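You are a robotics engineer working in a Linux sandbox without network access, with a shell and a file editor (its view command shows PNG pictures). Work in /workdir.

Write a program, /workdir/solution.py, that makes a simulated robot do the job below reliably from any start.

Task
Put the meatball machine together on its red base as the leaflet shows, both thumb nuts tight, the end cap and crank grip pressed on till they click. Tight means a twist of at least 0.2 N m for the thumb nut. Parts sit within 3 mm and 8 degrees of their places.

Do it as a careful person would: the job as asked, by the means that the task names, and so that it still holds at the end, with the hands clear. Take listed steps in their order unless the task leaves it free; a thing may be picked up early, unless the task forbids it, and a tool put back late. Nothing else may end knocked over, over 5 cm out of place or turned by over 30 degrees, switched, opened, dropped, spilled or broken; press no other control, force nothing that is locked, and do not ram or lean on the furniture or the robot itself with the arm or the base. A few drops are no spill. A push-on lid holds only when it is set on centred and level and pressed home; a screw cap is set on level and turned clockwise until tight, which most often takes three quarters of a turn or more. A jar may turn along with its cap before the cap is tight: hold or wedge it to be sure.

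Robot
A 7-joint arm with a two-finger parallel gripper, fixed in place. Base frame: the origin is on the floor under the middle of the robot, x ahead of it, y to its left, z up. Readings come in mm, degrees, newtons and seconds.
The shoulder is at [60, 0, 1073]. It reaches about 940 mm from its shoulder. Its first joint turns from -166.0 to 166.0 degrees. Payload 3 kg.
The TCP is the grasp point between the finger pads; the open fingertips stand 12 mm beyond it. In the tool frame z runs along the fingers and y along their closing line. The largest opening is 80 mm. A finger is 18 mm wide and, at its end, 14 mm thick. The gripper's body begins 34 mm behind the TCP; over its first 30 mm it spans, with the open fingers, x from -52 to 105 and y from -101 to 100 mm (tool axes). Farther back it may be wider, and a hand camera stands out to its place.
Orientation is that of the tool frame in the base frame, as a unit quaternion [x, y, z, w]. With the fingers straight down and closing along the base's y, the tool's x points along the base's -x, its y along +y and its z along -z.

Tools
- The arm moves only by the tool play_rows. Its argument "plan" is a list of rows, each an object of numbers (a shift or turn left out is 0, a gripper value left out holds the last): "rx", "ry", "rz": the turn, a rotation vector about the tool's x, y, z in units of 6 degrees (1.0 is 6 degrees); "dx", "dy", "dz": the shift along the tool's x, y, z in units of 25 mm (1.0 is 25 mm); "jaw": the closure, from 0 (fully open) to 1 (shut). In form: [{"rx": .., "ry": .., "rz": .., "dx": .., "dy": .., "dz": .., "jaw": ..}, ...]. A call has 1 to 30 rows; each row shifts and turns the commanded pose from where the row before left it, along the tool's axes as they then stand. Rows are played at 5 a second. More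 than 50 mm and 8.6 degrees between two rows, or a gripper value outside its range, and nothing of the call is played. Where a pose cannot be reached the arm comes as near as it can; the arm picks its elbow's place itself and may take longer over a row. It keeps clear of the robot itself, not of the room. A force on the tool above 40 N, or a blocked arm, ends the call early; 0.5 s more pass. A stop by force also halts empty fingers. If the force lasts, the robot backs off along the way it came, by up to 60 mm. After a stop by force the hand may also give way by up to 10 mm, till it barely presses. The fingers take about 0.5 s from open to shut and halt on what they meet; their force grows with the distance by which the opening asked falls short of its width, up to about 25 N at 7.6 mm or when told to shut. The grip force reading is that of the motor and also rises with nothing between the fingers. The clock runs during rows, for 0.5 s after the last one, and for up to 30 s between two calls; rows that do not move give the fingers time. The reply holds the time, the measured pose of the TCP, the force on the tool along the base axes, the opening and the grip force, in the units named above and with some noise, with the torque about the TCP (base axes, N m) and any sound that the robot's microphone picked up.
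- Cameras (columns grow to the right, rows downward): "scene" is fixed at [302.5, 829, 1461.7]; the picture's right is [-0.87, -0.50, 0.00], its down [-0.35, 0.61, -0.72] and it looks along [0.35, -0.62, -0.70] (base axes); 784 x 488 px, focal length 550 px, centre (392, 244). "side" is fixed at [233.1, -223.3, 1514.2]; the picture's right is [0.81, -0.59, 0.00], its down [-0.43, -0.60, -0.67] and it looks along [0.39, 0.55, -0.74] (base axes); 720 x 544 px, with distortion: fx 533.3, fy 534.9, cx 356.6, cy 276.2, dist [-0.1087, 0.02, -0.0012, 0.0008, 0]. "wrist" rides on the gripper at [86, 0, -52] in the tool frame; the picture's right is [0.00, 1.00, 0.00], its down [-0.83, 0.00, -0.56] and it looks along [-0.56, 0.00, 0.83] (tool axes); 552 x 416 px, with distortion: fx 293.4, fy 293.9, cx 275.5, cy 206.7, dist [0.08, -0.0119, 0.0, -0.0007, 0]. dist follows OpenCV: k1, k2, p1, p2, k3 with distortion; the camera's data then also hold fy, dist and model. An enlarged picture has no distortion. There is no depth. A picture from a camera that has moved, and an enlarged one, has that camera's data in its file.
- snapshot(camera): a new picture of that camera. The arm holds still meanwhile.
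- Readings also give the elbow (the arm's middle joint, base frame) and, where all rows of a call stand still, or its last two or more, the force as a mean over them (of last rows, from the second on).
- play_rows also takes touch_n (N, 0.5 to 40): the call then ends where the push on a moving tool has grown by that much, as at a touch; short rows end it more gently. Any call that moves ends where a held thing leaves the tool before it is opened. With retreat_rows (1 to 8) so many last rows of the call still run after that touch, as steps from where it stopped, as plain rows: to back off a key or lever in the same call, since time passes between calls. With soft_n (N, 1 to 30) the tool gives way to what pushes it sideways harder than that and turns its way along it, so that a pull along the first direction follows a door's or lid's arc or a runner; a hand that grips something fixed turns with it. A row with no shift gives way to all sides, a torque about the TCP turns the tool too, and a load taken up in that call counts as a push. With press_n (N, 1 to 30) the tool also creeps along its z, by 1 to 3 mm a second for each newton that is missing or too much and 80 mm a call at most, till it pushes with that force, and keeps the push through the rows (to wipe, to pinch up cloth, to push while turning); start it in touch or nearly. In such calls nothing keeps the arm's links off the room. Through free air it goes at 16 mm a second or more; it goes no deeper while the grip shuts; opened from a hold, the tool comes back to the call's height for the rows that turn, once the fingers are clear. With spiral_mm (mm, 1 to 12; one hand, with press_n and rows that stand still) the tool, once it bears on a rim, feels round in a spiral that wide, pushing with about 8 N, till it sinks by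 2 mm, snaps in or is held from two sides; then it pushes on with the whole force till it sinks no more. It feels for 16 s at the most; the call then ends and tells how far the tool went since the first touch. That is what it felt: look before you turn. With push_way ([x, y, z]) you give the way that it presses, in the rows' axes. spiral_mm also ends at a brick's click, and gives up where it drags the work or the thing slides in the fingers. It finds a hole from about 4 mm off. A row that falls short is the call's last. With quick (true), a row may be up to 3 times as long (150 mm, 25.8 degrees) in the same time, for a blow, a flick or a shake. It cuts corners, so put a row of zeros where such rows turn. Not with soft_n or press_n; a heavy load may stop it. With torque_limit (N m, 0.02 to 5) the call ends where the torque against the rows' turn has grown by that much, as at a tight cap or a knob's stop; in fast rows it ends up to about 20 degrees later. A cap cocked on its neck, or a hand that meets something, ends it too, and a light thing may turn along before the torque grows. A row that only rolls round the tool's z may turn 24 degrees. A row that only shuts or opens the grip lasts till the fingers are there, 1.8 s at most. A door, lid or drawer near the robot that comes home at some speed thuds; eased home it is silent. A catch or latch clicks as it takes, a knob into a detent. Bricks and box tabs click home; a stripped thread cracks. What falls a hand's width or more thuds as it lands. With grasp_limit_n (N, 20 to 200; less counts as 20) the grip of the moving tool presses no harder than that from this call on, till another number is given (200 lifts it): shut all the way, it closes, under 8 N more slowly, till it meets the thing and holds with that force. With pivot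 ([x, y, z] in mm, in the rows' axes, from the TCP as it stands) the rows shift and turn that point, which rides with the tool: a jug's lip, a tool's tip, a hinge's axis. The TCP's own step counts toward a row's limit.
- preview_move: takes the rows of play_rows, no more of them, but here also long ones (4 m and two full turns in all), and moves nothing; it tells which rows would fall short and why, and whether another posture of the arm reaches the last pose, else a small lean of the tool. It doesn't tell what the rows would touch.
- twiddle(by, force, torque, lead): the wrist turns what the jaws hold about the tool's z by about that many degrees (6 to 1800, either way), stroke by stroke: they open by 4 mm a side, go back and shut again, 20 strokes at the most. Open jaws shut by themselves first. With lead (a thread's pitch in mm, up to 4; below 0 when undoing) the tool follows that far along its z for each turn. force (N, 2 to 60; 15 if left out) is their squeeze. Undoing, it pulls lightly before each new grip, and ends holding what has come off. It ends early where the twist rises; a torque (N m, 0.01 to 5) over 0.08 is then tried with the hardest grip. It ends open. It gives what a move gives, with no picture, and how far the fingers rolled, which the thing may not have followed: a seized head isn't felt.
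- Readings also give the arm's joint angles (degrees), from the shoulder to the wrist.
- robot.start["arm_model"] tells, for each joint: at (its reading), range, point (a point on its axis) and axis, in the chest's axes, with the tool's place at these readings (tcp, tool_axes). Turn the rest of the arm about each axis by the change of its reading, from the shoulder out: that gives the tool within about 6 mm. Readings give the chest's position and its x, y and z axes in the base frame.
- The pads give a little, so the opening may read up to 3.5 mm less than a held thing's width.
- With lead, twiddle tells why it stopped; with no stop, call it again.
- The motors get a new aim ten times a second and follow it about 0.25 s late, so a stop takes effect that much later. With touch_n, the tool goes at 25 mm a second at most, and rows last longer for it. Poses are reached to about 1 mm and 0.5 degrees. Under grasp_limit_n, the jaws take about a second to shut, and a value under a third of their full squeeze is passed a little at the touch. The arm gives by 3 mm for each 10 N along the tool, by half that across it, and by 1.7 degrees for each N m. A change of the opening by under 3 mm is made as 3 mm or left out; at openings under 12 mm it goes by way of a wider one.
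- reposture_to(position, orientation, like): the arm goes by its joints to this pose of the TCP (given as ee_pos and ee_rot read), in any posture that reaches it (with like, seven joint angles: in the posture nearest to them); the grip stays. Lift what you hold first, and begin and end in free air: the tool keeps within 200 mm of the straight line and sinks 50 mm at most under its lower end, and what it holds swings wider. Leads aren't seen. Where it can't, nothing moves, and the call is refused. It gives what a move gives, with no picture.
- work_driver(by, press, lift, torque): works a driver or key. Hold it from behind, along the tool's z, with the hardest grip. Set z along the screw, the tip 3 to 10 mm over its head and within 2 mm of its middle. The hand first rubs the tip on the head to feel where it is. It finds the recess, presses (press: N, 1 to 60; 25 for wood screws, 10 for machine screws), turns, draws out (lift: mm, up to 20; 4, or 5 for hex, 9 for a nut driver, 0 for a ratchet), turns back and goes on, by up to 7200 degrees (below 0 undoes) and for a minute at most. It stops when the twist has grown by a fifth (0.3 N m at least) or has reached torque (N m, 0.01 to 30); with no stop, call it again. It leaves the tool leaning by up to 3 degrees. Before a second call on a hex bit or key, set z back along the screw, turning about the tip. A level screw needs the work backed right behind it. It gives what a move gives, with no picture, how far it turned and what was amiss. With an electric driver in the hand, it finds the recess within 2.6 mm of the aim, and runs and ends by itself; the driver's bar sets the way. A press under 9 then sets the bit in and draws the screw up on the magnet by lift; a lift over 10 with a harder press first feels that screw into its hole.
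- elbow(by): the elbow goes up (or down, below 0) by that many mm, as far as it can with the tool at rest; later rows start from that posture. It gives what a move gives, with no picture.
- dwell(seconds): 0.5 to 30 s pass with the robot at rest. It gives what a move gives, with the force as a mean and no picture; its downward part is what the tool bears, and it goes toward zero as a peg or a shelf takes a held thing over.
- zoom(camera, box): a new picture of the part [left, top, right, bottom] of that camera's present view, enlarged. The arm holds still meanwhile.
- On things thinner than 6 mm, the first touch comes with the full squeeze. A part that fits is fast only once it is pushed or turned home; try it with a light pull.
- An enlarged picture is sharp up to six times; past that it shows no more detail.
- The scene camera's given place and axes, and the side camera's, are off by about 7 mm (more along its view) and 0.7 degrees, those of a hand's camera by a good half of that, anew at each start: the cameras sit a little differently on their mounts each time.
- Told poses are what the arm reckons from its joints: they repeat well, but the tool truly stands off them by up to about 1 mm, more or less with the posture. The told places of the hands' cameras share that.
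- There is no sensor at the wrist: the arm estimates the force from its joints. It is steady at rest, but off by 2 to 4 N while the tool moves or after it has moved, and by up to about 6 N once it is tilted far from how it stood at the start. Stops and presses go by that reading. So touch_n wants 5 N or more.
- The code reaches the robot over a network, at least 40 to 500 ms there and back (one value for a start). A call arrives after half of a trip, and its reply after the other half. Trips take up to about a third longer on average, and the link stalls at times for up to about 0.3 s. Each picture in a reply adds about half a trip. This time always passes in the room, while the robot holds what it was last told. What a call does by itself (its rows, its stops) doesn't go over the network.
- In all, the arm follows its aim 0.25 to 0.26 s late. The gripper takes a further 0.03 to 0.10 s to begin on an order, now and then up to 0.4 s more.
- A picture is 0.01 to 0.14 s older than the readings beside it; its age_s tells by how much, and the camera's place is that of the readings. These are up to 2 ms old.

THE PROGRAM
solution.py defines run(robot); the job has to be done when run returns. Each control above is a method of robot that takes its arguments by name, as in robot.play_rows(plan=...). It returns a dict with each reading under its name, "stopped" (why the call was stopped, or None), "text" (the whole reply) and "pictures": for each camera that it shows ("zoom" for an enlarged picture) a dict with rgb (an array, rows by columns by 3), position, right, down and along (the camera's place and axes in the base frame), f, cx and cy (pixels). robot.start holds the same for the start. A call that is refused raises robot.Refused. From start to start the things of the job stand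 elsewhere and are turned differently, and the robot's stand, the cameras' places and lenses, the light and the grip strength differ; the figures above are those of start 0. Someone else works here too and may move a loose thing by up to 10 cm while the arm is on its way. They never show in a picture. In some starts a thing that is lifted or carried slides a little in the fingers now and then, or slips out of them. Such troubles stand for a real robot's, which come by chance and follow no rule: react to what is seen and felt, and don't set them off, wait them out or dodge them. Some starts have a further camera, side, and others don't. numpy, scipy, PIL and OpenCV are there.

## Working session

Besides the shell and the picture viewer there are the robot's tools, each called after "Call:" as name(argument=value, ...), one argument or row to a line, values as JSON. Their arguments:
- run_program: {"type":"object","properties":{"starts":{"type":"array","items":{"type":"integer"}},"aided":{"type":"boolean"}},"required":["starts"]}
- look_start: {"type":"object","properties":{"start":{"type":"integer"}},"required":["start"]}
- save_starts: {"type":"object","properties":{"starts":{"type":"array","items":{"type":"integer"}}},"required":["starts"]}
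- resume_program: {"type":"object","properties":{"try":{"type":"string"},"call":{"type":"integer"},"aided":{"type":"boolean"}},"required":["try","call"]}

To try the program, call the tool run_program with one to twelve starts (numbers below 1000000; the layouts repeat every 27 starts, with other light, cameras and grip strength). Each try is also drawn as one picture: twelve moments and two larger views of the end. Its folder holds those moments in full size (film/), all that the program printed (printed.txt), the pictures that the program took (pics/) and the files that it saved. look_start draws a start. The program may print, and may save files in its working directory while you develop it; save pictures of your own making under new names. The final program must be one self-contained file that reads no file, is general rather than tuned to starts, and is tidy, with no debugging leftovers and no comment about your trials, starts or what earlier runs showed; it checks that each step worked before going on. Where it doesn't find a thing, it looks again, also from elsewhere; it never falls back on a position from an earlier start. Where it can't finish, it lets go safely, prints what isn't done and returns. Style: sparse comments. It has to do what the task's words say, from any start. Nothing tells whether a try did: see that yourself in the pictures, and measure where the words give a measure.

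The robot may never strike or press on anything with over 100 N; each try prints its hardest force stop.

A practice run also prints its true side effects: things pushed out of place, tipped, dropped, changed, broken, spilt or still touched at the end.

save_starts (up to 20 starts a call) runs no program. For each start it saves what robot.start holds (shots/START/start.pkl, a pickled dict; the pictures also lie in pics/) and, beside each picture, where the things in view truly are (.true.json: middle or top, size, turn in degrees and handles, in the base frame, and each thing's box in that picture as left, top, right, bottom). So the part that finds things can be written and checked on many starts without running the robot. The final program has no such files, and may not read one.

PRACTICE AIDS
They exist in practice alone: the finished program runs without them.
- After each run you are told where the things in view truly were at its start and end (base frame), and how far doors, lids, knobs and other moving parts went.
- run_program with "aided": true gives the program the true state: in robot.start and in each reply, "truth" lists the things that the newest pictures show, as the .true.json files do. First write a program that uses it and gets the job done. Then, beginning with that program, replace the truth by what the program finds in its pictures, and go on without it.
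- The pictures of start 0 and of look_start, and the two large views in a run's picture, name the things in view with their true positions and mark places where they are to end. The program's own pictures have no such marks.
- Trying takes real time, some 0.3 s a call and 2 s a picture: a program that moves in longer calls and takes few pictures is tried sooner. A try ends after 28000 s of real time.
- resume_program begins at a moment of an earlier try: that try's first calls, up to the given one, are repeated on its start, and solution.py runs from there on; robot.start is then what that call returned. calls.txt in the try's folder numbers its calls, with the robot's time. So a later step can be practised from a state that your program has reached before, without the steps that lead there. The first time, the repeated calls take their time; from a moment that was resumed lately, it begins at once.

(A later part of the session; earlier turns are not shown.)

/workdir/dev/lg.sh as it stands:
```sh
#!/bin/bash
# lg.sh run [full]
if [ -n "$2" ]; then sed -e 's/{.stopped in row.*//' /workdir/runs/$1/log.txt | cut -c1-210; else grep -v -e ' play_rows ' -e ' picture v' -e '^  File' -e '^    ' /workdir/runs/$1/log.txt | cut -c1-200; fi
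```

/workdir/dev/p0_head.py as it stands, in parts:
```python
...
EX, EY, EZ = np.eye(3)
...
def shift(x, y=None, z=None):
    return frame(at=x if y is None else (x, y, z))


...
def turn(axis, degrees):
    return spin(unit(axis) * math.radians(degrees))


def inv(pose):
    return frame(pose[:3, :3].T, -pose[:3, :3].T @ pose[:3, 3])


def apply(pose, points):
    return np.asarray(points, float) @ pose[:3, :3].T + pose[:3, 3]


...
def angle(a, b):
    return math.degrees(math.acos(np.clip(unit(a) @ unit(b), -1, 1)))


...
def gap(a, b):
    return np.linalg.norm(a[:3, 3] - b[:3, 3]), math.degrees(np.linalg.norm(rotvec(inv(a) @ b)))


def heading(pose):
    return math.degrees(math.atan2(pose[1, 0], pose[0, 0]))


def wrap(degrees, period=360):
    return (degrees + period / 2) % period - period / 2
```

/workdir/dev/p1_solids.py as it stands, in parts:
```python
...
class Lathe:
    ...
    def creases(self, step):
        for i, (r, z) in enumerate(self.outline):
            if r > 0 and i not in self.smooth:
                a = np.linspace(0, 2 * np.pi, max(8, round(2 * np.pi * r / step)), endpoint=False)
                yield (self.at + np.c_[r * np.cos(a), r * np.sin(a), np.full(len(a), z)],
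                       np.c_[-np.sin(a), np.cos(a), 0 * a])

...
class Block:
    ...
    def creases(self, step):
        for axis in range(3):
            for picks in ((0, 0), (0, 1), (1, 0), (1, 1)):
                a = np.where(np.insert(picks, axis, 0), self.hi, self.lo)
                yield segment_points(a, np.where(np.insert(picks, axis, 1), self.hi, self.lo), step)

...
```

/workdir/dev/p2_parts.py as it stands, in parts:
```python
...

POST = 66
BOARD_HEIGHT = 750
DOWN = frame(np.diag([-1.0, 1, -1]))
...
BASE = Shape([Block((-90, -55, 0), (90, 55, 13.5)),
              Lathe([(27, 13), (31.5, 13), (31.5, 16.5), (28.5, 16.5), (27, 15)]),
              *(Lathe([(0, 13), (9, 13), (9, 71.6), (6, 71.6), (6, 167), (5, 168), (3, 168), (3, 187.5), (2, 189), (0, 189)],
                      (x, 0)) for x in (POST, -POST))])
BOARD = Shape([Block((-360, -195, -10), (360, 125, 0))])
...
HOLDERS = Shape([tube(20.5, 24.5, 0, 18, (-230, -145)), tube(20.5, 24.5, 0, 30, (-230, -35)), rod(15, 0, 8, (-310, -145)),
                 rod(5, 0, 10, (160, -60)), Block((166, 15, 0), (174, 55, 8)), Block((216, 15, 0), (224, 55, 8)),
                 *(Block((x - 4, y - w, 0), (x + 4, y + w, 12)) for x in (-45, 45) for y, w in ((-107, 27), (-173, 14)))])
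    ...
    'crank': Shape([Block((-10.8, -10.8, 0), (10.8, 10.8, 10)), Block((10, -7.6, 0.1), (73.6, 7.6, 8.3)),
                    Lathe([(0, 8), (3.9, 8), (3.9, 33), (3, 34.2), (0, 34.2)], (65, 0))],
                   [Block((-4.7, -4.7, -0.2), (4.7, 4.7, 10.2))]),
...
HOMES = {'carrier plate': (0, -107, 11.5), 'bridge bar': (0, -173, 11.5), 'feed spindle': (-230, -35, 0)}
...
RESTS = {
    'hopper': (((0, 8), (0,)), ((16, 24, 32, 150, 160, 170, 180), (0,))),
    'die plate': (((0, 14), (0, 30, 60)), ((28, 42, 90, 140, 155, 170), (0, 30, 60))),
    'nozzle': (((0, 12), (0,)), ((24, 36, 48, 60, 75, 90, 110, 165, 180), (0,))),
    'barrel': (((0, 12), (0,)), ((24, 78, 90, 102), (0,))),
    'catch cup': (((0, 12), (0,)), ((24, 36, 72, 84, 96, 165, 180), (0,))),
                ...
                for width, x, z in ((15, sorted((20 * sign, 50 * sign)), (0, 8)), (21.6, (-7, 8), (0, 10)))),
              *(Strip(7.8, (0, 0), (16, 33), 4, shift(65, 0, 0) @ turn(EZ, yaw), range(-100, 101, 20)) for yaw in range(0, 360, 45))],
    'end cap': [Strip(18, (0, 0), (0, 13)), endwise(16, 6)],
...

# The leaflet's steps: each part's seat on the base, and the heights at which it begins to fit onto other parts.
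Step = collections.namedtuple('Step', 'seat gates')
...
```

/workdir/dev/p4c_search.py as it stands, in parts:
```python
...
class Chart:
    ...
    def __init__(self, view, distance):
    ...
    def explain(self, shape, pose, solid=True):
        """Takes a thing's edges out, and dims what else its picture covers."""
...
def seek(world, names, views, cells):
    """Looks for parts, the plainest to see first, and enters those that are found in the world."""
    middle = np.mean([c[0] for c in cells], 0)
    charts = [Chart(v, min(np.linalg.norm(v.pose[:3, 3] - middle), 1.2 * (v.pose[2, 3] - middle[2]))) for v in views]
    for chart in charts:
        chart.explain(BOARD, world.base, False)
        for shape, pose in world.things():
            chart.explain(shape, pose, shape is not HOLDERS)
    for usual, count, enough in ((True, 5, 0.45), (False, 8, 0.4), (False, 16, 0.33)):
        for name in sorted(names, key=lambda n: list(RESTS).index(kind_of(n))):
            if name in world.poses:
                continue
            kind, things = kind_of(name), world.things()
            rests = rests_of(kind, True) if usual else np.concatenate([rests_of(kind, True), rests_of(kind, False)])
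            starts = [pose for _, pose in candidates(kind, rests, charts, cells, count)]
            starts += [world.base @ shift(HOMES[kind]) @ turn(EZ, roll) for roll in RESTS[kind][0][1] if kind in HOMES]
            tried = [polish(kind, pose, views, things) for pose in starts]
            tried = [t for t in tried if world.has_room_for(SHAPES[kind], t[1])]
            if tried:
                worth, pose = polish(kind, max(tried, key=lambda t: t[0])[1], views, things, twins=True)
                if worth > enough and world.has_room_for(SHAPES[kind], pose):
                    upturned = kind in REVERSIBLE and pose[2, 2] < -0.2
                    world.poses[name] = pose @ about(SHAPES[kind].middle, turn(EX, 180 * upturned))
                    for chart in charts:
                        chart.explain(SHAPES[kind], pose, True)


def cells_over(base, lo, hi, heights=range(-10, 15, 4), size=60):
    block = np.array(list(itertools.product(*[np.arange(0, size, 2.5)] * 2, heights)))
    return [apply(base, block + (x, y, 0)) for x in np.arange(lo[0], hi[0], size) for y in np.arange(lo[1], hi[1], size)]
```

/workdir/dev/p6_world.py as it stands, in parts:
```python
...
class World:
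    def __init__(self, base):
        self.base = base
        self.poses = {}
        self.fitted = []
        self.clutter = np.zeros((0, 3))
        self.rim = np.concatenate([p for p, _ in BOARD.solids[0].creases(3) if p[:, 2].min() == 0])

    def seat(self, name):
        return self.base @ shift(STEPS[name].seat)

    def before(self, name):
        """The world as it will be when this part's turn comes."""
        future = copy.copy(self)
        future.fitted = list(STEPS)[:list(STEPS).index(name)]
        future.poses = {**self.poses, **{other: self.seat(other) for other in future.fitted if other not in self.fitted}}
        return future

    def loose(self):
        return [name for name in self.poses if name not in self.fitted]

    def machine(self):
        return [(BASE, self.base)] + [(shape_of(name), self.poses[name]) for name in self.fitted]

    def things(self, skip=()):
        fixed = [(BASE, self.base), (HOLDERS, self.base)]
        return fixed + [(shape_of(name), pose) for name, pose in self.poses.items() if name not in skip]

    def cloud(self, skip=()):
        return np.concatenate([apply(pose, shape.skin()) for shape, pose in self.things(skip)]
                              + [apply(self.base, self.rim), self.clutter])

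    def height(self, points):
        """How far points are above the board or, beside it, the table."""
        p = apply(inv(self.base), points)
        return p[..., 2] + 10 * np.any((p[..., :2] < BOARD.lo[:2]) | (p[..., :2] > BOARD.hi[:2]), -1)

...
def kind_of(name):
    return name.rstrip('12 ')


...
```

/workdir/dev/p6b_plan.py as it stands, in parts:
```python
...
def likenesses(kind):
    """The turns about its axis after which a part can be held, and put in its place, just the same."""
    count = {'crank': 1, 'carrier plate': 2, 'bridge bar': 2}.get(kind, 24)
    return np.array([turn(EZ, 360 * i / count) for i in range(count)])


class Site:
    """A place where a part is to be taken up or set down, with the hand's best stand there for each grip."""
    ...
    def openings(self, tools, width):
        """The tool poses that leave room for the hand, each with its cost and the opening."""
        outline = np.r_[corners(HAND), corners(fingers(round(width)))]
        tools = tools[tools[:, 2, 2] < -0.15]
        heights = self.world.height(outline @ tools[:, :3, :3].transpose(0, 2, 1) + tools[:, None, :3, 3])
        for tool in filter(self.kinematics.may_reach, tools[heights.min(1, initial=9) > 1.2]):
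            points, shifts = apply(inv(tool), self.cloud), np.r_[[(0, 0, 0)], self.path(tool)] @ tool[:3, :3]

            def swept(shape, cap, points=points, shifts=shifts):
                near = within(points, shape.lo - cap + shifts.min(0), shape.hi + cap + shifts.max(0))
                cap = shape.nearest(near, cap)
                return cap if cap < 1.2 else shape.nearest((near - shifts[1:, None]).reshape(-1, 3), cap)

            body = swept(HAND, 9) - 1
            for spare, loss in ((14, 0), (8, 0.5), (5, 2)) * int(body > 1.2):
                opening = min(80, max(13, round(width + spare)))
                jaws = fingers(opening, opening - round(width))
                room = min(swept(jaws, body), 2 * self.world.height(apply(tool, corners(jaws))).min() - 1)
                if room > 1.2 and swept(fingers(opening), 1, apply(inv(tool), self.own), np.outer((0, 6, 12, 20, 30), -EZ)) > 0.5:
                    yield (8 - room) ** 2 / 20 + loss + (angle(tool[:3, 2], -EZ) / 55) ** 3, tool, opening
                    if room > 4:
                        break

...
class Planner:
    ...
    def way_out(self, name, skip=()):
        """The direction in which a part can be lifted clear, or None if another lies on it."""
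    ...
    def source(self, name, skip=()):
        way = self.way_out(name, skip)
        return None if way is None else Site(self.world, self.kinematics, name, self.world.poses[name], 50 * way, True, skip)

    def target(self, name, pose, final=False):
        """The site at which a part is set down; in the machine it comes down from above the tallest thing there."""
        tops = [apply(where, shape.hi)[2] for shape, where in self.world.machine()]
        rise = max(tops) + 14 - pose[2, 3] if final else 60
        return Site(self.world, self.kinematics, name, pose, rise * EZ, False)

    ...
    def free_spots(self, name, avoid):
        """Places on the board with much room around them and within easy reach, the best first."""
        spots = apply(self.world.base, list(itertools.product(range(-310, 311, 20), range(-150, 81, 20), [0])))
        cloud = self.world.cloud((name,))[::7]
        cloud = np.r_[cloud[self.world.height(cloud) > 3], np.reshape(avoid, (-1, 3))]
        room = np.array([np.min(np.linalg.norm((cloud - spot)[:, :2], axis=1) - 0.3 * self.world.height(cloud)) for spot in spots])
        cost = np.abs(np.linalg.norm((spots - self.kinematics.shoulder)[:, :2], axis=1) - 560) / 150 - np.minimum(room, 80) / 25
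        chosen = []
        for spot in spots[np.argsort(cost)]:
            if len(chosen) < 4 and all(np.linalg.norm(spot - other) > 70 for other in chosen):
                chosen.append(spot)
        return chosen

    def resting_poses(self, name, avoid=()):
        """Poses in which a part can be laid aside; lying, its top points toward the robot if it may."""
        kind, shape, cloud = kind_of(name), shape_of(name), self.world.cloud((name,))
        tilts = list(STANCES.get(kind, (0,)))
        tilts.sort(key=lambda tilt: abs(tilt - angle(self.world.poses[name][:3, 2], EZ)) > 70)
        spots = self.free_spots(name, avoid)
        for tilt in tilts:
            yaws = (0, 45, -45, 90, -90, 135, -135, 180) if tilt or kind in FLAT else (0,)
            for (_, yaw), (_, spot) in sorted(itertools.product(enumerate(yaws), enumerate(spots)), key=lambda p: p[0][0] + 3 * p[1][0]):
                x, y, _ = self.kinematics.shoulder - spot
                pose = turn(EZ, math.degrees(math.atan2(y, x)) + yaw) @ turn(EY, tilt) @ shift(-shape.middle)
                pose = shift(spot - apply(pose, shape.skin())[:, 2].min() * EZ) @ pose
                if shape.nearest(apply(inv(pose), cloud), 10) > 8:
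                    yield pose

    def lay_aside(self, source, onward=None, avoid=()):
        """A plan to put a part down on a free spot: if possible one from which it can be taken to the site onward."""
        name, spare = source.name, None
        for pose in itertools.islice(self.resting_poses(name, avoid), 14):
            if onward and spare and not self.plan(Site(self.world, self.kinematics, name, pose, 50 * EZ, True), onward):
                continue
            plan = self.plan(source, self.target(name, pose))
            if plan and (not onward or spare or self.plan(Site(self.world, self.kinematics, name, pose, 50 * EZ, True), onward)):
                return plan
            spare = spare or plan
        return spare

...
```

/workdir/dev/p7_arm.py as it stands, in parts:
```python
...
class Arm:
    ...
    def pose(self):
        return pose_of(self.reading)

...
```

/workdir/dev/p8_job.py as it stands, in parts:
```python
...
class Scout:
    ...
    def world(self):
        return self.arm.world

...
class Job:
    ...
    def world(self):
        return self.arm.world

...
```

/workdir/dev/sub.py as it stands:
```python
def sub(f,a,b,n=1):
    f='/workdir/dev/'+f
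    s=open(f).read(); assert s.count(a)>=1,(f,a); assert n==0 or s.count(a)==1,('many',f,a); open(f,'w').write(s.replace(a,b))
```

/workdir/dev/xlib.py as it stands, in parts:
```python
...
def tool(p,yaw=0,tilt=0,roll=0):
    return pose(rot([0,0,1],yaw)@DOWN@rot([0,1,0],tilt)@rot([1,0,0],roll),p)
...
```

```bash
cd /workdir && dev/lg.sh 012_start5 f | tail -150 | cut -c1-190
```

```text
[282 555s/489]     picture v021 f 1109
[282 555s/489]   resting 0.63 (181.0 -23.3 -2.4 | 0.0 -0.1 yaw 89) err [-1.4 -0.2 -2.1] tilt 0
[283 559s/492]     play_rows 11 {'touch_n': 8} (181.4 -23.1 46.6 | 0.1 0.0 yaw 44) F [-0.1 -1.1  1.2] w 39.1  
[284 559s/493]     picture v022 f 848
[284 559s/493]   resting 0.65 (180.9 -23.4 -2.4 | 0.0 -0.1 yaw 89) err [-1.6 -0.4 -2.1] tilt 0
[285 561s/494]     play_rows 2 {'touch_n': 8} (181.1 -23.4 39.1 | 0.1 0.0 yaw 44) F [ 1.7 -1.3  2.6] w 39.1  
[286 563s/497]     play_rows 9 {'touch_n': 8} (180.6 -23.3 14.3 | 0.1 0.0 yaw 44) F [ 1.  -2.   0.8] w 39.1  
[287 565s/500]     play_rows 1 {} (180.6 -23.4 14.3 | 0.1 0.0 yaw 44) F [ 1.1 -2.1  0.8] w 25.1  
[288 568s/508]     play_rows 10 {'touch_n': 15} (180.2 -23.8 63.0 | 0.1 0.0 yaw 44) F [-0.1  0.  -1.5] w 25.1  
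[289 568s/509]     picture v023 f 610
[289 568s/509]   hold q [73.3 74.6] moved [-0.2 -0.7 -1.5] rot [ 0.2 -0.   0. ] (179.6 -23.4 47.0 | 0.1 -0.2 yaw 89) err [-1.8 -1.3 -1.7] tilt 0
[290 570s/512]     reposture_to 0 {} (181.1 -23.5 193.3 | 0.1 0.0 yaw 44) F [ 1.1 -2.1 -0.3] w 25.1  {'dq': np.float64(0.9), 'q': array([   8.,    2.,    1.,  136.,   -0.,   41., -125.])}
[291 571s/515]     reposture_to 0 {} (66.2 -0.3 243.5 | 0.3 0.0 yaw 75) F [ 0.7 -0.5 -1. ] w 25.1  {'dq': np.float64(7.4), 'q': array([  14.,    6.,    7.,  124.,   -1.,   51., -143.])}
[291 571s/515]   brought, stand 0.5 open 41 (66.7 0.1 192.0 | 0.2 -0.0 yaw 75) q [  14.    6.    7.  124.   -1.   51. -143.]
[292 571s/516]     picture v024 f 392
[292 571s/516]   hold q [70.1 70.1] moved [ 0.2 -0.   0.3] rot [-0.1  0.3  0. ] (65.7 -0.1 227.2 | -0.3 -0.4 yaw 120) err [-0.9 -0.7 -1.6] tilt 0
[292 571s/516]   gates (65.9 0.4 189.4 | 0.0 -0.0 yaw 120)
[293 573s/519]     play_rows 1 {'touch_n': 8} (66.1 0.1 243.7 | -0.0 -0.6 yaw 75) F [ 0.  -1.3 -0.1] w 25.1  
[294 576s/523]     play_rows 7 {'touch_n': 8} (67.0 0.5 212.5 | -0.0 -0.6 yaw 75) F [ 0.6 -0.8  1.3] w 25.1  
[295 576s/524]     picture v025 f 505
[295 576s/524]   hold q [70.5 70.2] moved [-0.1 -0.2 -0.3] rot [0. 0. 0.] (66.1 0.5 196.5 | 0.1 0.2 yaw 120) err [-1.4 -1.1 -1.3] tilt 1
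[295 576s/524]   gates (65.9 0.1 189.4 | 0.0 -0.0 yaw 120)
[296 579s/532]     play_rows 6 {'touch_n': 8} (66.3 -0.4 202.2 | -0.0 -0.6 yaw 75) F [ 0.  -0.6  3.8] w 25.1  
[297 580s/543]     play_rows 6 {'touch_n': 8} (66.6 -0.6 202.1 | -0.0 -0.6 yaw 75) F [ 0.3 -1.2  1.9] w 25.1 stopped in row 3: TOUCH 
[297 580s/543]   LOWER short 9.8 (65.7 -0.5 186.1 | 0.1 0.2 yaw 120)
[298 643s/803]     twiddle 0 {'by': 1800, 'force': 20, 'torque': 0.26, 'lead': 1} (66.7 -0.5 201.2 | -0.1 0.3 yaw -176) F [ 0.8 -1.  -0.1] w 39.9  {'fingers rolled': 1150.0, 'strokes': 7}
[298 643s/803]       TEXT mean force: [0.75, -0.98, -0.1] / ft_torque: [0.07, 0.17, -0.05] / width: 39.9 / grasp_force: 0.1 / fingers rolled: 1150.0 / strokes: 7
[299 713s/1066]     twiddle 0 {'by': 1800, 'force': 20, 'torque': 0.26, 'lead': 1} (66.6 -0.4 199.7 | 0.6 -0.1 yaw -165) F [ 0.6 -1.2  0.4] w 38.8  {'fingers rolled': 1070.0, 'strokes': 7}
[299 713s/1066]       TEXT mean force: [0.61, -1.16, 0.43] / ft_torque: [0.19, 0.21, -0.02] / width: 38.8 / grasp_force: 0.0 / fingers rolled: 1070.0 / strokes: 7
[300 756s/1284]     twiddle 0 {'by': 1800, 'force': 20, 'torque': 0.26, 'lead': 1} (66.4 -0.4 199.5 | 0.8 -0.1 yaw -17) F [ 0.3 -2.7 -1.4] w 39.1 the twist at the wrist rose to the torque as
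[300 756s/1284]       TEXT mean force: [0.34, -2.61, -1.51] / ft_torque: [0.35, 0.09, -0.01] / width: 39.1 / grasp_force: 0.1 / fingers rolled: 184.0 / strokes: 5 / stopped: the twist at the
[301 757s/1286]     play_rows 1 {} (66.4 -0.4 199.6 | 0.8 -0.1 yaw -17) F [ 0.4 -2.6 -1.4] w 39.1  
[302 760s/1289]     play_rows 11 {'touch_n': 8} (66.7 -0.7 251.7 | 0.8 -0.0 yaw -17) F [ 0.1 -2.8  0.5] w 39.1  
[303 760s/1290]     picture v026 f 488
[303 760s/1290]   INSPECT thumb nut 1 [62.1] (66.4 -0.2 175.7 | -1.0 0.4 yaw 29) err [-0.3  0.2 -0.2] tilt 0 [[575.0, 194.0, 933.0], [638.0, 17.0, 757.0]]
[303 760s/1290] ADVANCE thumb nut 2
[303 760s/1290]   TAKE thumb nut 2 final cost 1.3 w 24.6 open 39 tau 0 (242.6 62.6 -0.8 | 2.0 1.8 yaw 90) q [   0.   25.    1.  119.    3.   38. -136.]
[304 762s/1292]     play_rows 1 {} (66.7 -0.7 251.4 | 0.8 -0.0 yaw -17) F [ 0.2 -2.8  0.6] w 39.1  
[305 765s/1295]     reposture_to 0 {} (246.7 65.7 101.7 | -1.9 -1.9 yaw 45) F [-0.4 -1.8  0.8] w 39.1  {'dq': np.float64(1.7), 'q': array([  -2.,   25.,    3.,  119.,    2.,   38., -135.])}
[306 765s/1296]     picture v027 f 1108
[306 765s/1296]   resting 0.59 (242.3 62.7 -1.8 | 0.0 -0.1 yaw 90) err [-1.2 -0.2 -1.6] tilt 0
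[307 769s/1300]     play_rows 11 {'touch_n': 8} (242.3 62.9 47.9 | -0.1 -0.0 yaw 45) F [ 1.7 -2.3  1.2] w 39.1  
[308 769s/1300]     picture v028 f 848
[308 769s/1300]   resting 0.60 (242.1 62.6 -1.9 | 0.0 -0.1 yaw 90) err [-1.3 -0.3 -1.7] tilt 0
[309 771s/1302]     play_rows 2 {'touch_n': 8} (242.3 62.6 39.9 | -0.1 -0.0 yaw 45) F [ 0.7 -1.4  1.1] w 39.1  
[310 773s/1305]     play_rows 9 {'touch_n': 8} (242.3 62.4 15.8 | -0.1 -0.0 yaw 45) F [ 0.2 -1.2  0.2] w 39.1  
[311 774s/1309]     play_rows 1 {} (242.2 62.4 15.9 | -0.1 -0.0 yaw 45) F [ 0.2 -1.2  0.3] w 24.7  
[312 778s/1318]     play_rows 11 {'touch_n': 15} (242.3 61.9 66.2 | -0.1 -0.0 yaw 45) F [ 0.9 -2.  -1.2] w 24.7  
[313 778s/1319]     picture v029 f 610
[313 778s/1319]   hold q [68.8 69.4] moved [ 0.3 -0.7  0.1] rot [ 0.1  0.5 -0. ] (241.9 62.7 48.6 | -0.2 -0.4 yaw 90) err [-0.5 -0.2 -1.2] tilt 0
[314 781s/1326]     reposture_to 0 {} (-64.7 -0.6 304.7 | -0.1 -0.6 yaw 60) F [ 0.3 -1.5 -0.8] w 24.7  {'dq': np.float64(1.2), 'q': array([  33.,   12.,   -1.,  106.,    1.,   63., -118.])}
[315 783s/1329]     reposture_to 0 {} (-65.4 -0.2 245.3 | -0.1 -0.6 yaw 60) F [ 0.6 -1.9  0.5] w 24.7  {'dq': np.float64(0.8), 'q': array([  33.,   15.,   -1.,  110.,    1.,   55., -118.])}
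[315 783s/1329]   brought, stand 0.2 open 40 (-65.5 -0.5 193.6 | -0.1 -0.5 yaw 60) q [  33.   15.   -1.  110.    1.   55. -118.]
[316 783s/1331]     picture v030 f 397
[316 783s/1331]   hold q [69.6 69.8] moved [-0.5 -0.  -0.5] rot [-0.1  0.2 -0. ] (-66.1 -0.2 228.2 | -0.2 -0.0 yaw 105) err [-1.7 -0.8 -1.7] tilt 1
[316 783s/1331]   gates (-65.7 0.1 189.4 | 0.0 -0.0 yaw 105)
[317 785s/1334]     play_rows 1 {'touch_n': 8} (-65.4 -0.2 245.3 | -0.1 -0.6 yaw 60) F [ 0.6 -2.   0.5] w 24.7  
[318 787s/1338]     play_rows 7 {'touch_n': 8} (-64.5 0.2 214.4 | -0.1 -0.5 yaw 60) F [ 0.3 -1.2  0.4] w 24.7  
[319 787s/1340]     picture v031 f 511
[319 787s/1340]   hold q [68.6 68.8] moved [ 0.2 -0.3  0.1] rot [-0.   0.2  0. ] (-65.4 0.6 197.1 | -0.4 -0.3 yaw 105) err [-0.9 -0.1 -0.7] tilt 1
[319 787s/1340]   gates (-65.8 0.1 189.4 | 0.0 -0.0 yaw 105)
[320 790s/1347]     play_rows 6 {'touch_n': 8} (-64.8 -0.1 204.5 | -0.3 -0.7 yaw 60) F [-0.1 -2.7  3.2] w 24.7  
[321 792s/1361]     play_rows 6 {'touch_n': 8} (-65.0 -0.4 204.0 | -0.3 -0.7 yaw 60) F [-0.3 -1.9  1.5] w 24.7 stopped in row 4: TOUCH 
[321 792s/1361]   LOWER short 10.3 (-66.0 -0.0 186.7 | -0.1 -0.1 yaw 105)
[322 857s/1683]     twiddle 0 {'by': 1800, 'force': 20, 'torque': 0.26, 'lead': 1} (-65.7 -0.2 203.3 | -0.8 -0.6 yaw 169) F [ 0.4 -2.1 -0.3] w 38.4  {'fingers rolled': 1150.0, 'strokes': 7}
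[322 857s/1683]       TEXT mean force: [0.3, -1.99, -0.41] / ft_torque: [0.22, 0.12, 0.01] / width: 38.4 / grasp_force: 0.1 / fingers rolled: 1150.0 / strokes: 7
[323 918s/1965]     twiddle 0 {'by': 1800, 'force': 20, 'torque': 0.26, 'lead': 1} (-64.7 -0.2 201.4 | -0.9 -0.8 yaw 169) F [ 0.  -1.4  0.8] w 38.4  {'fingers rolled': 900.0, 'strokes': 6}
[323 918s/1965]       TEXT mean force: [-0.23, -1.41, 0.63] / ft_torque: [0.16, 0.04, -0.09] / width: 38.4 / grasp_force: 0.1 / fingers rolled: 900.0 / strokes: 6
[324 977s/2293]     twiddle 0 {'by': 1800, 'force': 20, 'torque': 0.26, 'lead': 1} (-68.0 7.2 200.9 | -1.3 -0.4 yaw -118) F [ 1.4 -1.8  0.3] w 58.9 it turns too hard, or the strokes slip, at
[324 977s/2293]       TEXT mean force: [0.46, -1.77, 0.08] / ft_torque: [0.14, 0.22, -0.01] / width: 58.9 / grasp_force: 0.1 / fingers rolled: 500.0 / strokes: 5 / stopped: it turns too hard
[325 979s/2294]     play_rows 1 {} (-68.0 7.2 200.9 | -1.3 -0.4 yaw -118) F [ 1.4 -1.8  0.3] w 39.9  
[326 982s/2297]     play_rows 11 {'touch_n': 8} (-68.4 7.4 253.1 | -1.3 -0.3 yaw -118) F [ 0.6 -2.3 -1.4] w 39.9  
[327 982s/2299]     picture v032 f 454
[327 982s/2299]   INSPECT thumb nut 2 [2.5] (-65.5 0.2 176.1 | 0.1 0.0 yaw -73) err [13.  12.5  0.3] tilt 0 [[557.0, 207.0, 933.0], [563.0, 339.0, 933.0]]
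[327 982s/2299] ADVANCE crank
[328 984s/2301]     play_rows 1 {} (-68.4 7.4 252.8 | -1.4 -0.5 yaw -118) F [ 0.6 -2.3 -1.5] w 21.7  
[329 986s/2303]     reposture_to 0 {} (0.2 -0.0 253.7 | -0.0 0.1 yaw -90) F [-0.4 -2.   0. ] w 21.7  {'dq': np.float64(0.7), 'q': array([ 26.,   9.,   1., 117.,  -0.,  54.,  27.])}
[330 988s/2306]     play_rows 9 {'touch_n': 8} (-0.1 0.1 207.7 | -0.0 -0.0 yaw -90) F [ 1.2 -2.7  2.4] w 21.7  
[331 990s/2307]     play_rows 1 {} (-0.1 0.1 207.9 | -0.0 -0.0 yaw -90) F [ 1.2 -2.6  2.3] w 0.0  
[332 991s/2308]     play_rows 1 {} (-0.1 0.1 207.8 | -0.0 -0.0 yaw -90) F [ 1.2 -2.7  2.3] w 22.0  
[333 993s/2311]     play_rows 9 {'touch_n': 8} (0.2 -0.0 253.1 | -0.0 0.1 yaw -90) F [ 0.4 -0.7 -0.5] w 22.0  
[333 993s/2312]   TAKE crank final cost 3.8 w 21.6 open 36 tau 0 (171.6 -159.7 -1.2 | -0.7 0.6 yaw -129) q [ 16.  -3.  -1. 162.  -2.  21.  55.]
[334 996s/2315]     play_rows 1 {} (0.2 0.1 253.1 | -0.0 -0.0 yaw -90) F [ 0.4 -0.7 -0.5] w 36.1  
[335 999s/2317]     reposture_to 0 {} (166.1 -164.7 232.0 | 0.6 -0.6 yaw -129) F [ 0.4 -0.4  0.5] w 36.1  {'dq': np.float64(1.0), 'q': array([ 18., -25.,  -2., 158.,  -2.,  48.,  55.])}
[336 1000s/2319]     reposture_to 0 {} (166.3 -163.9 102.1 | 0.6 -0.6 yaw -129) F [ 0.5 -2.5  0.2] w 36.1  {'dq': np.float64(0.7), 'q': array([ 17.,  -3.,  -2., 162.,  -1.,  21.,  55.])}
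[337 1000s/2320]     picture v033 f 548
[337 1000s/2320]   resting 0.68 (173.0 -159.2 -3.6 | 0.0 -0.1 yaw -129) err [ 1.9  1.5 -3.1] tilt 1
[338 1004s/2324]     play_rows 12 {'touch_n': 8} (168.8 -164.8 46.4 | 0.2 0.1 yaw -129) F [ 1.  -0.9  1.5] w 36.1  
[339 1004s/2325]     picture v034 f 399
[339 1004s/2325]   resting 0.65 (172.7 -159.4 -2.8 | 0.0 -0.1 yaw -129) err [ 1.6  1.2 -2.2] tilt 1
[340 1006s/2326]     play_rows 2 {'touch_n': 8} (168.7 -165.3 39.9 | 0.2 0.1 yaw -129) F [-0.2 -1.6  0.8] w 36.1  
[341 1007s/2327]     play_rows 1 {} (167.7 -165.7 39.0 | -0.2 0.0 yaw -129) F [-0.8 -2.5  0.2] w 36.1  
[342 1010s/2330]     play_rows 8 {'touch_n': 8} (167.7 -165.1 14.6 | -0.2 0.0 yaw -129) F [-0.1 -1.7  2.1] w 36.1  
[343 1011s/2335]     play_rows 1 {} (167.7 -165.2 14.6 | -0.2 0.0 yaw -129) F [-0.2 -2.   2.3] w 21.3  
[344 1014s/2344]     play_rows 10 {'touch_n': 15} (168.1 -165.6 64.4 | -0.2 0.0 yaw -129) F [-1.3 -3.2 -0.9] w 21.3  
[345 1014s/2345]     picture v035 f 344
[345 1014s/2345]   hold q [55.1 54.9] moved [-0.9  0.3 -0.5] rot [ 0.6 -0.9 -0. ] (173.1 -159.1 47.9 | -0.8 -0.3 yaw -129) err [ 0.9  1.4 -1.9] tilt 1
[346 1017s/2350]     reposture_to 0 {} (168.8 -166.4 284.5 | -0.2 0.0 yaw -129) F [ 0.7 -1.8 -1.5] w 21.3  {'dq': np.float64(1.1), 'q': array([ 14., -31.,   0., 155.,   0.,  56.,  53.])}
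[347 1021s/2357]     reposture_to 0 {} (8.5 0.2 243.7 | 0.9 -0.6 yaw -0) F [-0.9 -2.9 -1.1] w 21.3  {'dq': np.float64(0.5), 'q': array([ 26.,  10.,   0., 118.,  -1.,  54., -63.])}
[347 1021s/2357]   brought, stand 0.8 open 37 (7.9 0.3 209.6 | 0.9 -0.6 yaw -0) q [ 26.  10.   0. 118.  -1.  54. -63.]
[348 1021s/2358]     picture v036 f 305
[348 1021s/2358]   hold q [51.4 58.2] moved [ 1.9 -0.8 -2.6] rot [-0.3  1.1  0.3] (2.8 0.8 229.2 | -1.1 0.3 yaw -0) err [0.4 1.1 1. ] tilt 1
[348 1021s/2359]   gates (-0.4 2.2 213.3 | 0.0 0.0 yaw -0)
[349 1023s/2362]     play_rows 2 {'touch_n': 8} (5.5 1.2 234.7 | -0.1 -0.3 yaw 0) F [ 0.9 -1.8  1.5] w 21.3  
[350 1023s/2363]     picture v037 f 314
[350 1023s/2363]   hold q [58.9 58.9] moved [ 0.1 -0.1  0. ] rot [ 0.  -0.  -0.1] (-0.4 1.9 220.1 | -0.1 -0.0 yaw -0) err [0.5 0.3 0.5] tilt 1
[350 1023s/2364]   gates (-0.3 2.5 213.1 | 0.0 0.0 yaw -0)
[351 1026s/2369]     play_rows 6 {'touch_n': 8} (5.2 2.3 223.3 | -0.1 -0.3 yaw 0) F [-0.6 -1.9  1.2] w 21.3  
[352 1028s/2371]     play_rows 3 {'touch_n': 8} (5.2 2.1 214.1 | -0.1 -0.3 yaw 0) F [ 0.1 -2.3 -0.4] w 21.3  
[353 1030s/2379]     play_rows 5 {'touch_n': 8} (5.1 2.0 208.5 | -0.4 -0.2 yaw 0) F [ 1.  -2.   5.3] w 21.3  
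[353 1030s/2379]   LOWER short -0.2 (-0.8 2.8 194.0 | 0.2 -0.1 yaw -0)
[354 1031s/2390]     play_rows 1 {} (5.1 1.9 208.4 | -0.4 -0.2 yaw 0) F [ 0.5 -1.9  0.3] w 37.2  {'heard': 'thud'}
[355 1034s/2393]     play_rows 8 {'touch_n': 8} (4.9 2.3 242.6 | -0.4 -0.2 yaw 0) F [ 0.  -2.9 -2.5] w 37.2  
[356 1034s/2394]     picture v038 f 305
[356 1034s/2394]   INSPECT crank [18.5] (-0.2 1.9 193.3 | 0.1 -1.1 yaw -0) err [-78.2 -75.4 193.4] tilt 0 [[652.0, 151.0, 767.0]]
[356 1034s/2394] ADVANCE end cap
[356 1034s/2395]   TAKE end cap final cost 2.3 w 18.0 open 32 tau 0 (300.0 -145.1 -1.0 | -0.4 0.5 yaw 90) q [  -5.   -1.   -1.  161.   -1.   21. -170.]
[357 1037s/2398]     play_rows 1 {} (4.9 2.2 242.7 | -0.4 -0.2 yaw 0) F [ 0.  -2.9 -2.5] w 32.3  
[358 1039s/2400]     reposture_to 0 {} (5.6 1.8 372.8 | -0.4 -0.2 yaw 0) F [ 0.4 -1.6 -0.4] w 32.3  {'dq': np.float64(0.6), 'q': array([ 24.,   3.,   2., 107.,   0.,  70., -64.])}
[359 1042s/2403]     reposture_to 0 {} (299.7 -144.8 102.2 | 0.2 -0.6 yaw 75) F [ 0.3 -1.1  0.5] w 32.3  {'dq': np.float64(11.7), 'q': array([   6.,   -2.,  -13.,  161.,   -2.,   21., -170.]
[360 1042s/2404]     picture v039 f 1356
[360 1042s/2404]   resting 0.74 (299.8 -145.0 -0.8 | 0.0 -0.1 yaw 90) err [-0.6  0.  -0.3] tilt 0
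[361 1046s/2410]     play_rows 11 {'touch_n': 8} (299.5 -144.7 49.6 | -0.1 0.2 yaw 75) F [-0.2 -0.6  0.4] w 32.3  
[362 1046s/2411]     picture v040 f 1013
[362 1046s/2411]   resting 0.39 (299.9 -145.0 -0.9 | 0.0 -0.1 yaw 90) err [58.5 -1.9 -0.4] tilt 0
[363 1048s/2413]     play_rows 2 {'touch_n': 8} (300.3 -144.7 41.8 | -0.1 0.1 yaw 75) F [-0.4 -0.9  0.4] w 32.3  
[364 1050s/2415]     play_rows 8 {'touch_n': 8} (299.8 -144.5 17.7 | -0.1 0.1 yaw 75) F [ 0.8 -1.5 -0.4] w 32.3  
[365 1051s/2416]     play_rows 1 {} (299.7 -144.6 17.8 | -0.1 0.1 yaw 75) F [ 0.8 -1.4 -0.4] w 0.0  
[365 1051s/2416]   TROUBLE in take the fingers didn't get the end cap
[365 1051s/2416]   TROUBLE in advance the fingers didn't get the end cap
[365 1051s/2416] Traceback (most recent call last):
  File "solution.py", line 1980, in run
    job.assemble()
    ~~~~~~~~~~~~^^
  File "solution.py", line 1875, in assemble
    self.advance(name)
    ~~~~~~~~~~~~^^^^^^
  File "solution.py", line 1941, in g
    try: r = f(self, *a, **k)
             ~^^^^^^^^^^^^^^^
  File "solution.py", line 1869, in advance
    self.take(plan)
    ~~~~~~~~~^^^^^^
  File "solution.py", line 1941, in g
    try: r = f(self, *a, **k)
             ~^^^^^^^^^^^^^^^
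  File "solution.py", line 1684, in take
    raise Trouble(f"the fingers didn't get the {kind_of(name)}")
<run_path>.Trouble: the fingers didn't get the end cap
```

```bash
cd /workdir/dev && cat sub.py && cp -r /workdir/dev /workdir/dev_bak1 2>/dev/null; python3 - <<'EOF'
from sub import sub
import re
s=open('p2_parts.py').read()
i=s.index("# The leaflet's steps")
s=s[:i]+'''# The leaflet's steps: each part's seat on the base, the heights at which it begins to fit onto other parts,
# and how far above its seat it stands before it is screwed or pressed home.
Step = collections.namedtuple('Step', 'seat gates proud', defaults=(0,))
STEPS = {
    'catch cup': Step((0, 0, 15.4), {'base': 17}),
    'carrier plate': Step((0, 0, 71.6), {'base': 189}),
    'nozzle': Step((0, 0, 63.7), {'carrier plate': 79.6}),
    'die plate': Step((0, 0, 84), {'nozzle': 95.6}),
    'barrel': Step((0, 0, 88.3), {'nozzle': 95.6}),
    'feed spindle': Step((0, 0, 93.3), {'barrel': 135}),
    'hopper': Step((0, 0, 131.8), {'barrel': 140}),
    'bridge bar': Step((0, 0, 167.3), {'feed spindle': 206, 'base': 189}),
    'bearing bush': Step((0, 0, 169), {'feed spindle': 213.3, 'bridge bar': 175.3}),
    'thumb nut 1': Step((POST, 0, 175.7), {'base': 189}, 6.2),
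    'thumb nut 2': Step((-POST, 0, 175.7), {'base': 189}, 6.2),
    'crank': Step((0, 0, 193.3), {'feed spindle': 213.3}),
    'end cap': Step((0, 0, 203.3), {'feed spindle': 213.3}, 5),
    'crank grip': Step((PIN, 0, 202), {'crank': 227.5}, 5),
}

'''
s=s.replace("POST = 66\n","POST, PIN = 66, 65\n").replace("(0, 34.2)], (65, 0))","(0, 34.2)], (PIN, 0))").replace("shift(65, 0, 0) @ turn(EZ, yaw)","shift(PIN, 0, 0) @ turn(EZ, yaw)")
open('p2_parts.py','w').write(s)

sub('p6_world.py','''    def __init__(self, base):
        self.base = base
        self.poses = {}
        self.fitted = []
        self.clutter = np.zeros((0, 3))
        self.rim = np.concatenate([p for p, _ in BOARD.solids[0].creases(3) if p[:, 2].min() == 0])

    def seat(self, name):
        return self.base @ shift(STEPS[name].seat)
''','''    def __init__(self, base):
        self.base = self.board = base
        self.poses = {}
        self.fitted = []
        self.clutter = np.zeros((0, 3))
        self.doubts = []  # places that want another look
        self.mishaps = []  # poses of the tool in which a grip has failed
        self.rim = np.concatenate([p for p, _ in BOARD.solids[0].creases(3) if p[:, 2].min() == 0])

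    def seat(self, name):
        if name == 'crank grip' and 'crank' in self.fitted:
            return self.base @ turn(EZ, heading(inv(self.base) @ self.poses['crank'])) @ shift(STEPS[name].seat)
        return self.base @ shift(STEPS[name].seat)

    def is_set_on(self, name):
        """Whether a part is in its seat, or so on top of it that it can be screwed or pressed home."""
        off = inv(self.seat(name)) @ self.poses[name]
        period = 360 / len(likenesses(kind_of(name)))
        return (np.linalg.norm(off[:2, 3]) < 3 and -3 < off[2, 3] < STEPS[name].proud + 2.2 and angle(off[:3, 2], EZ) < 6
                and abs(wrap(heading(off), period)) < 7.6)

    def move_machine(self, move):
        self.base = move @ self.base
        self.poses.update({name: move @ self.poses[name] for name in self.fitted})

    def lose(self, name, point):
        self.poses.pop(name, None)
        self.doubts.append(point)

    def missing(self):
        return [name for name in STEPS if name not in self.poses]
''')
sub('p6_world.py',"fixed = [(BASE, self.base), (HOLDERS, self.base)]","fixed = [(BASE, self.base), (HOLDERS, self.board)]")
sub('p6_world.py',"[apply(self.base, self.rim), self.clutter]","[apply(self.board, self.rim), self.clutter]")
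sub('p6_world.py',"p = apply(inv(self.base), points)","p = apply(inv(self.board), points)")
sub('p6_world.py','''    def things(self, skip=()):''','''    def top(self):
        return max(apply(pose, shape.hi)[2] for shape, pose in self.machine())

    def things(self, skip=()):''')
sub('p4c_search.py',"chart.explain(BOARD, world.base, False)","chart.explain(BOARD, world.board, False)")
sub('p4c_search.py','''            starts += [world.base @ shift(HOMES[kind]) @ turn(EZ, roll) for roll in RESTS[kind][0][1] if kind in HOMES]
''','''            starts += [world.board @ shift(HOMES[kind]) @ turn(EZ, roll) for roll in RESTS[kind][0][1] if kind in HOMES]
            if world.fitted and name == list(STEPS)[len(world.fitted)]:
                starts.append(shift(STEPS[name].proud * EZ) @ world.seat(name))
''')
sub('p4c_search.py','''def cells_over(base, lo, hi''','''def cells_over(ground, lo, hi''')
sub('p4c_search.py','''[apply(base, block + (x, y, 0))''','''[apply(ground, block + (x, y, 0))''')
sub('p6b_plan.py',"spots = apply(self.world.base, list(","spots = apply(self.world.board, list(")
sub('p6b_plan.py','''                    yield (8 - room) ** 2 / 20 + loss + (angle(tool[:3, 2], -EZ) / 55) ** 3, tool, opening
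''','''                    loss += 3 * sum(np.all(np.less(gap(tool, other), (8, 25))) for other in self.world.mishaps)
                    yield (8 - room) ** 2 / 20 + loss + (angle(tool[:3, 2], -EZ) / 55) ** 3, tool, opening
''')
sub('p6b_plan.py','''        way = self.way_out(name, skip)
        return None if way is None else Site(self.world, self.kinematics, name, self.world.poses[name], 50 * way, True, skip)
''','''        way, pose = self.way_out(name, skip), self.world.poses[name]
        on_machine = np.all(np.abs(apply(inv(self.world.base), pose[:3, 3])[:2]) < BASE.hi[:2])
        rise = max(50, self.world.top() + 14 - pose[2, 3]) if on_machine else 50
        return None if way is None else Site(self.world, self.kinematics, name, pose, rise * way, True, skip)
''')
sub('p6b_plan.py','''        tops = [apply(where, shape.hi)[2] for shape, where in self.world.machine()]
        rise = max(tops) + 14 - pose[2, 3] if final else 60
''','''        rise = self.world.top() + 14 - pose[2, 3] if final else 60
''')
sub('p6b_plan.py','''    def resting_poses(self, name, avoid=()):
        """Poses in which a part can be laid aside; lying, its top points toward the robot if it may."""''','''    def resting_poses(self, name, now, avoid=()):
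        """Poses in which a part can be laid aside; lying, its top points toward the robot if it may."""''')
sub('p6b_plan.py',"angle(self.world.poses[name][:3, 2], EZ)) > 70","angle(now[:3, 2], EZ)) > 70")
sub('p6b_plan.py',"self.resting_poses(name, avoid), 14)","self.resting_poses(name, source.pose, avoid), 14)")
EOF
grep -n "way_out\|rise" p6b_plan.py
```

```text
def sub(f,a,b,n=1):
    f='/workdir/dev/'+f
    s=open(f).read(); assert s.count(a)>=1,(f,a); assert n==0 or s.count(a)==1,('many',f,a); open(f,'w').write(s.replace(a,b))
106:    def way_out(self, name, skip=()):
122:        way, pose = self.way_out(name, skip), self.world.poses[name]
124:        rise = max(50, self.world.top() + 14 - pose[2, 3]) if on_machine else 50
125:        return None if way is None else Site(self.world, self.kinematics, name, pose, rise * way, True, skip)
129:        rise = self.world.top() + 14 - pose[2, 3] if final else 60
130:        return Site(self.world, self.kinematics, name, pose, rise * EZ, False)
```

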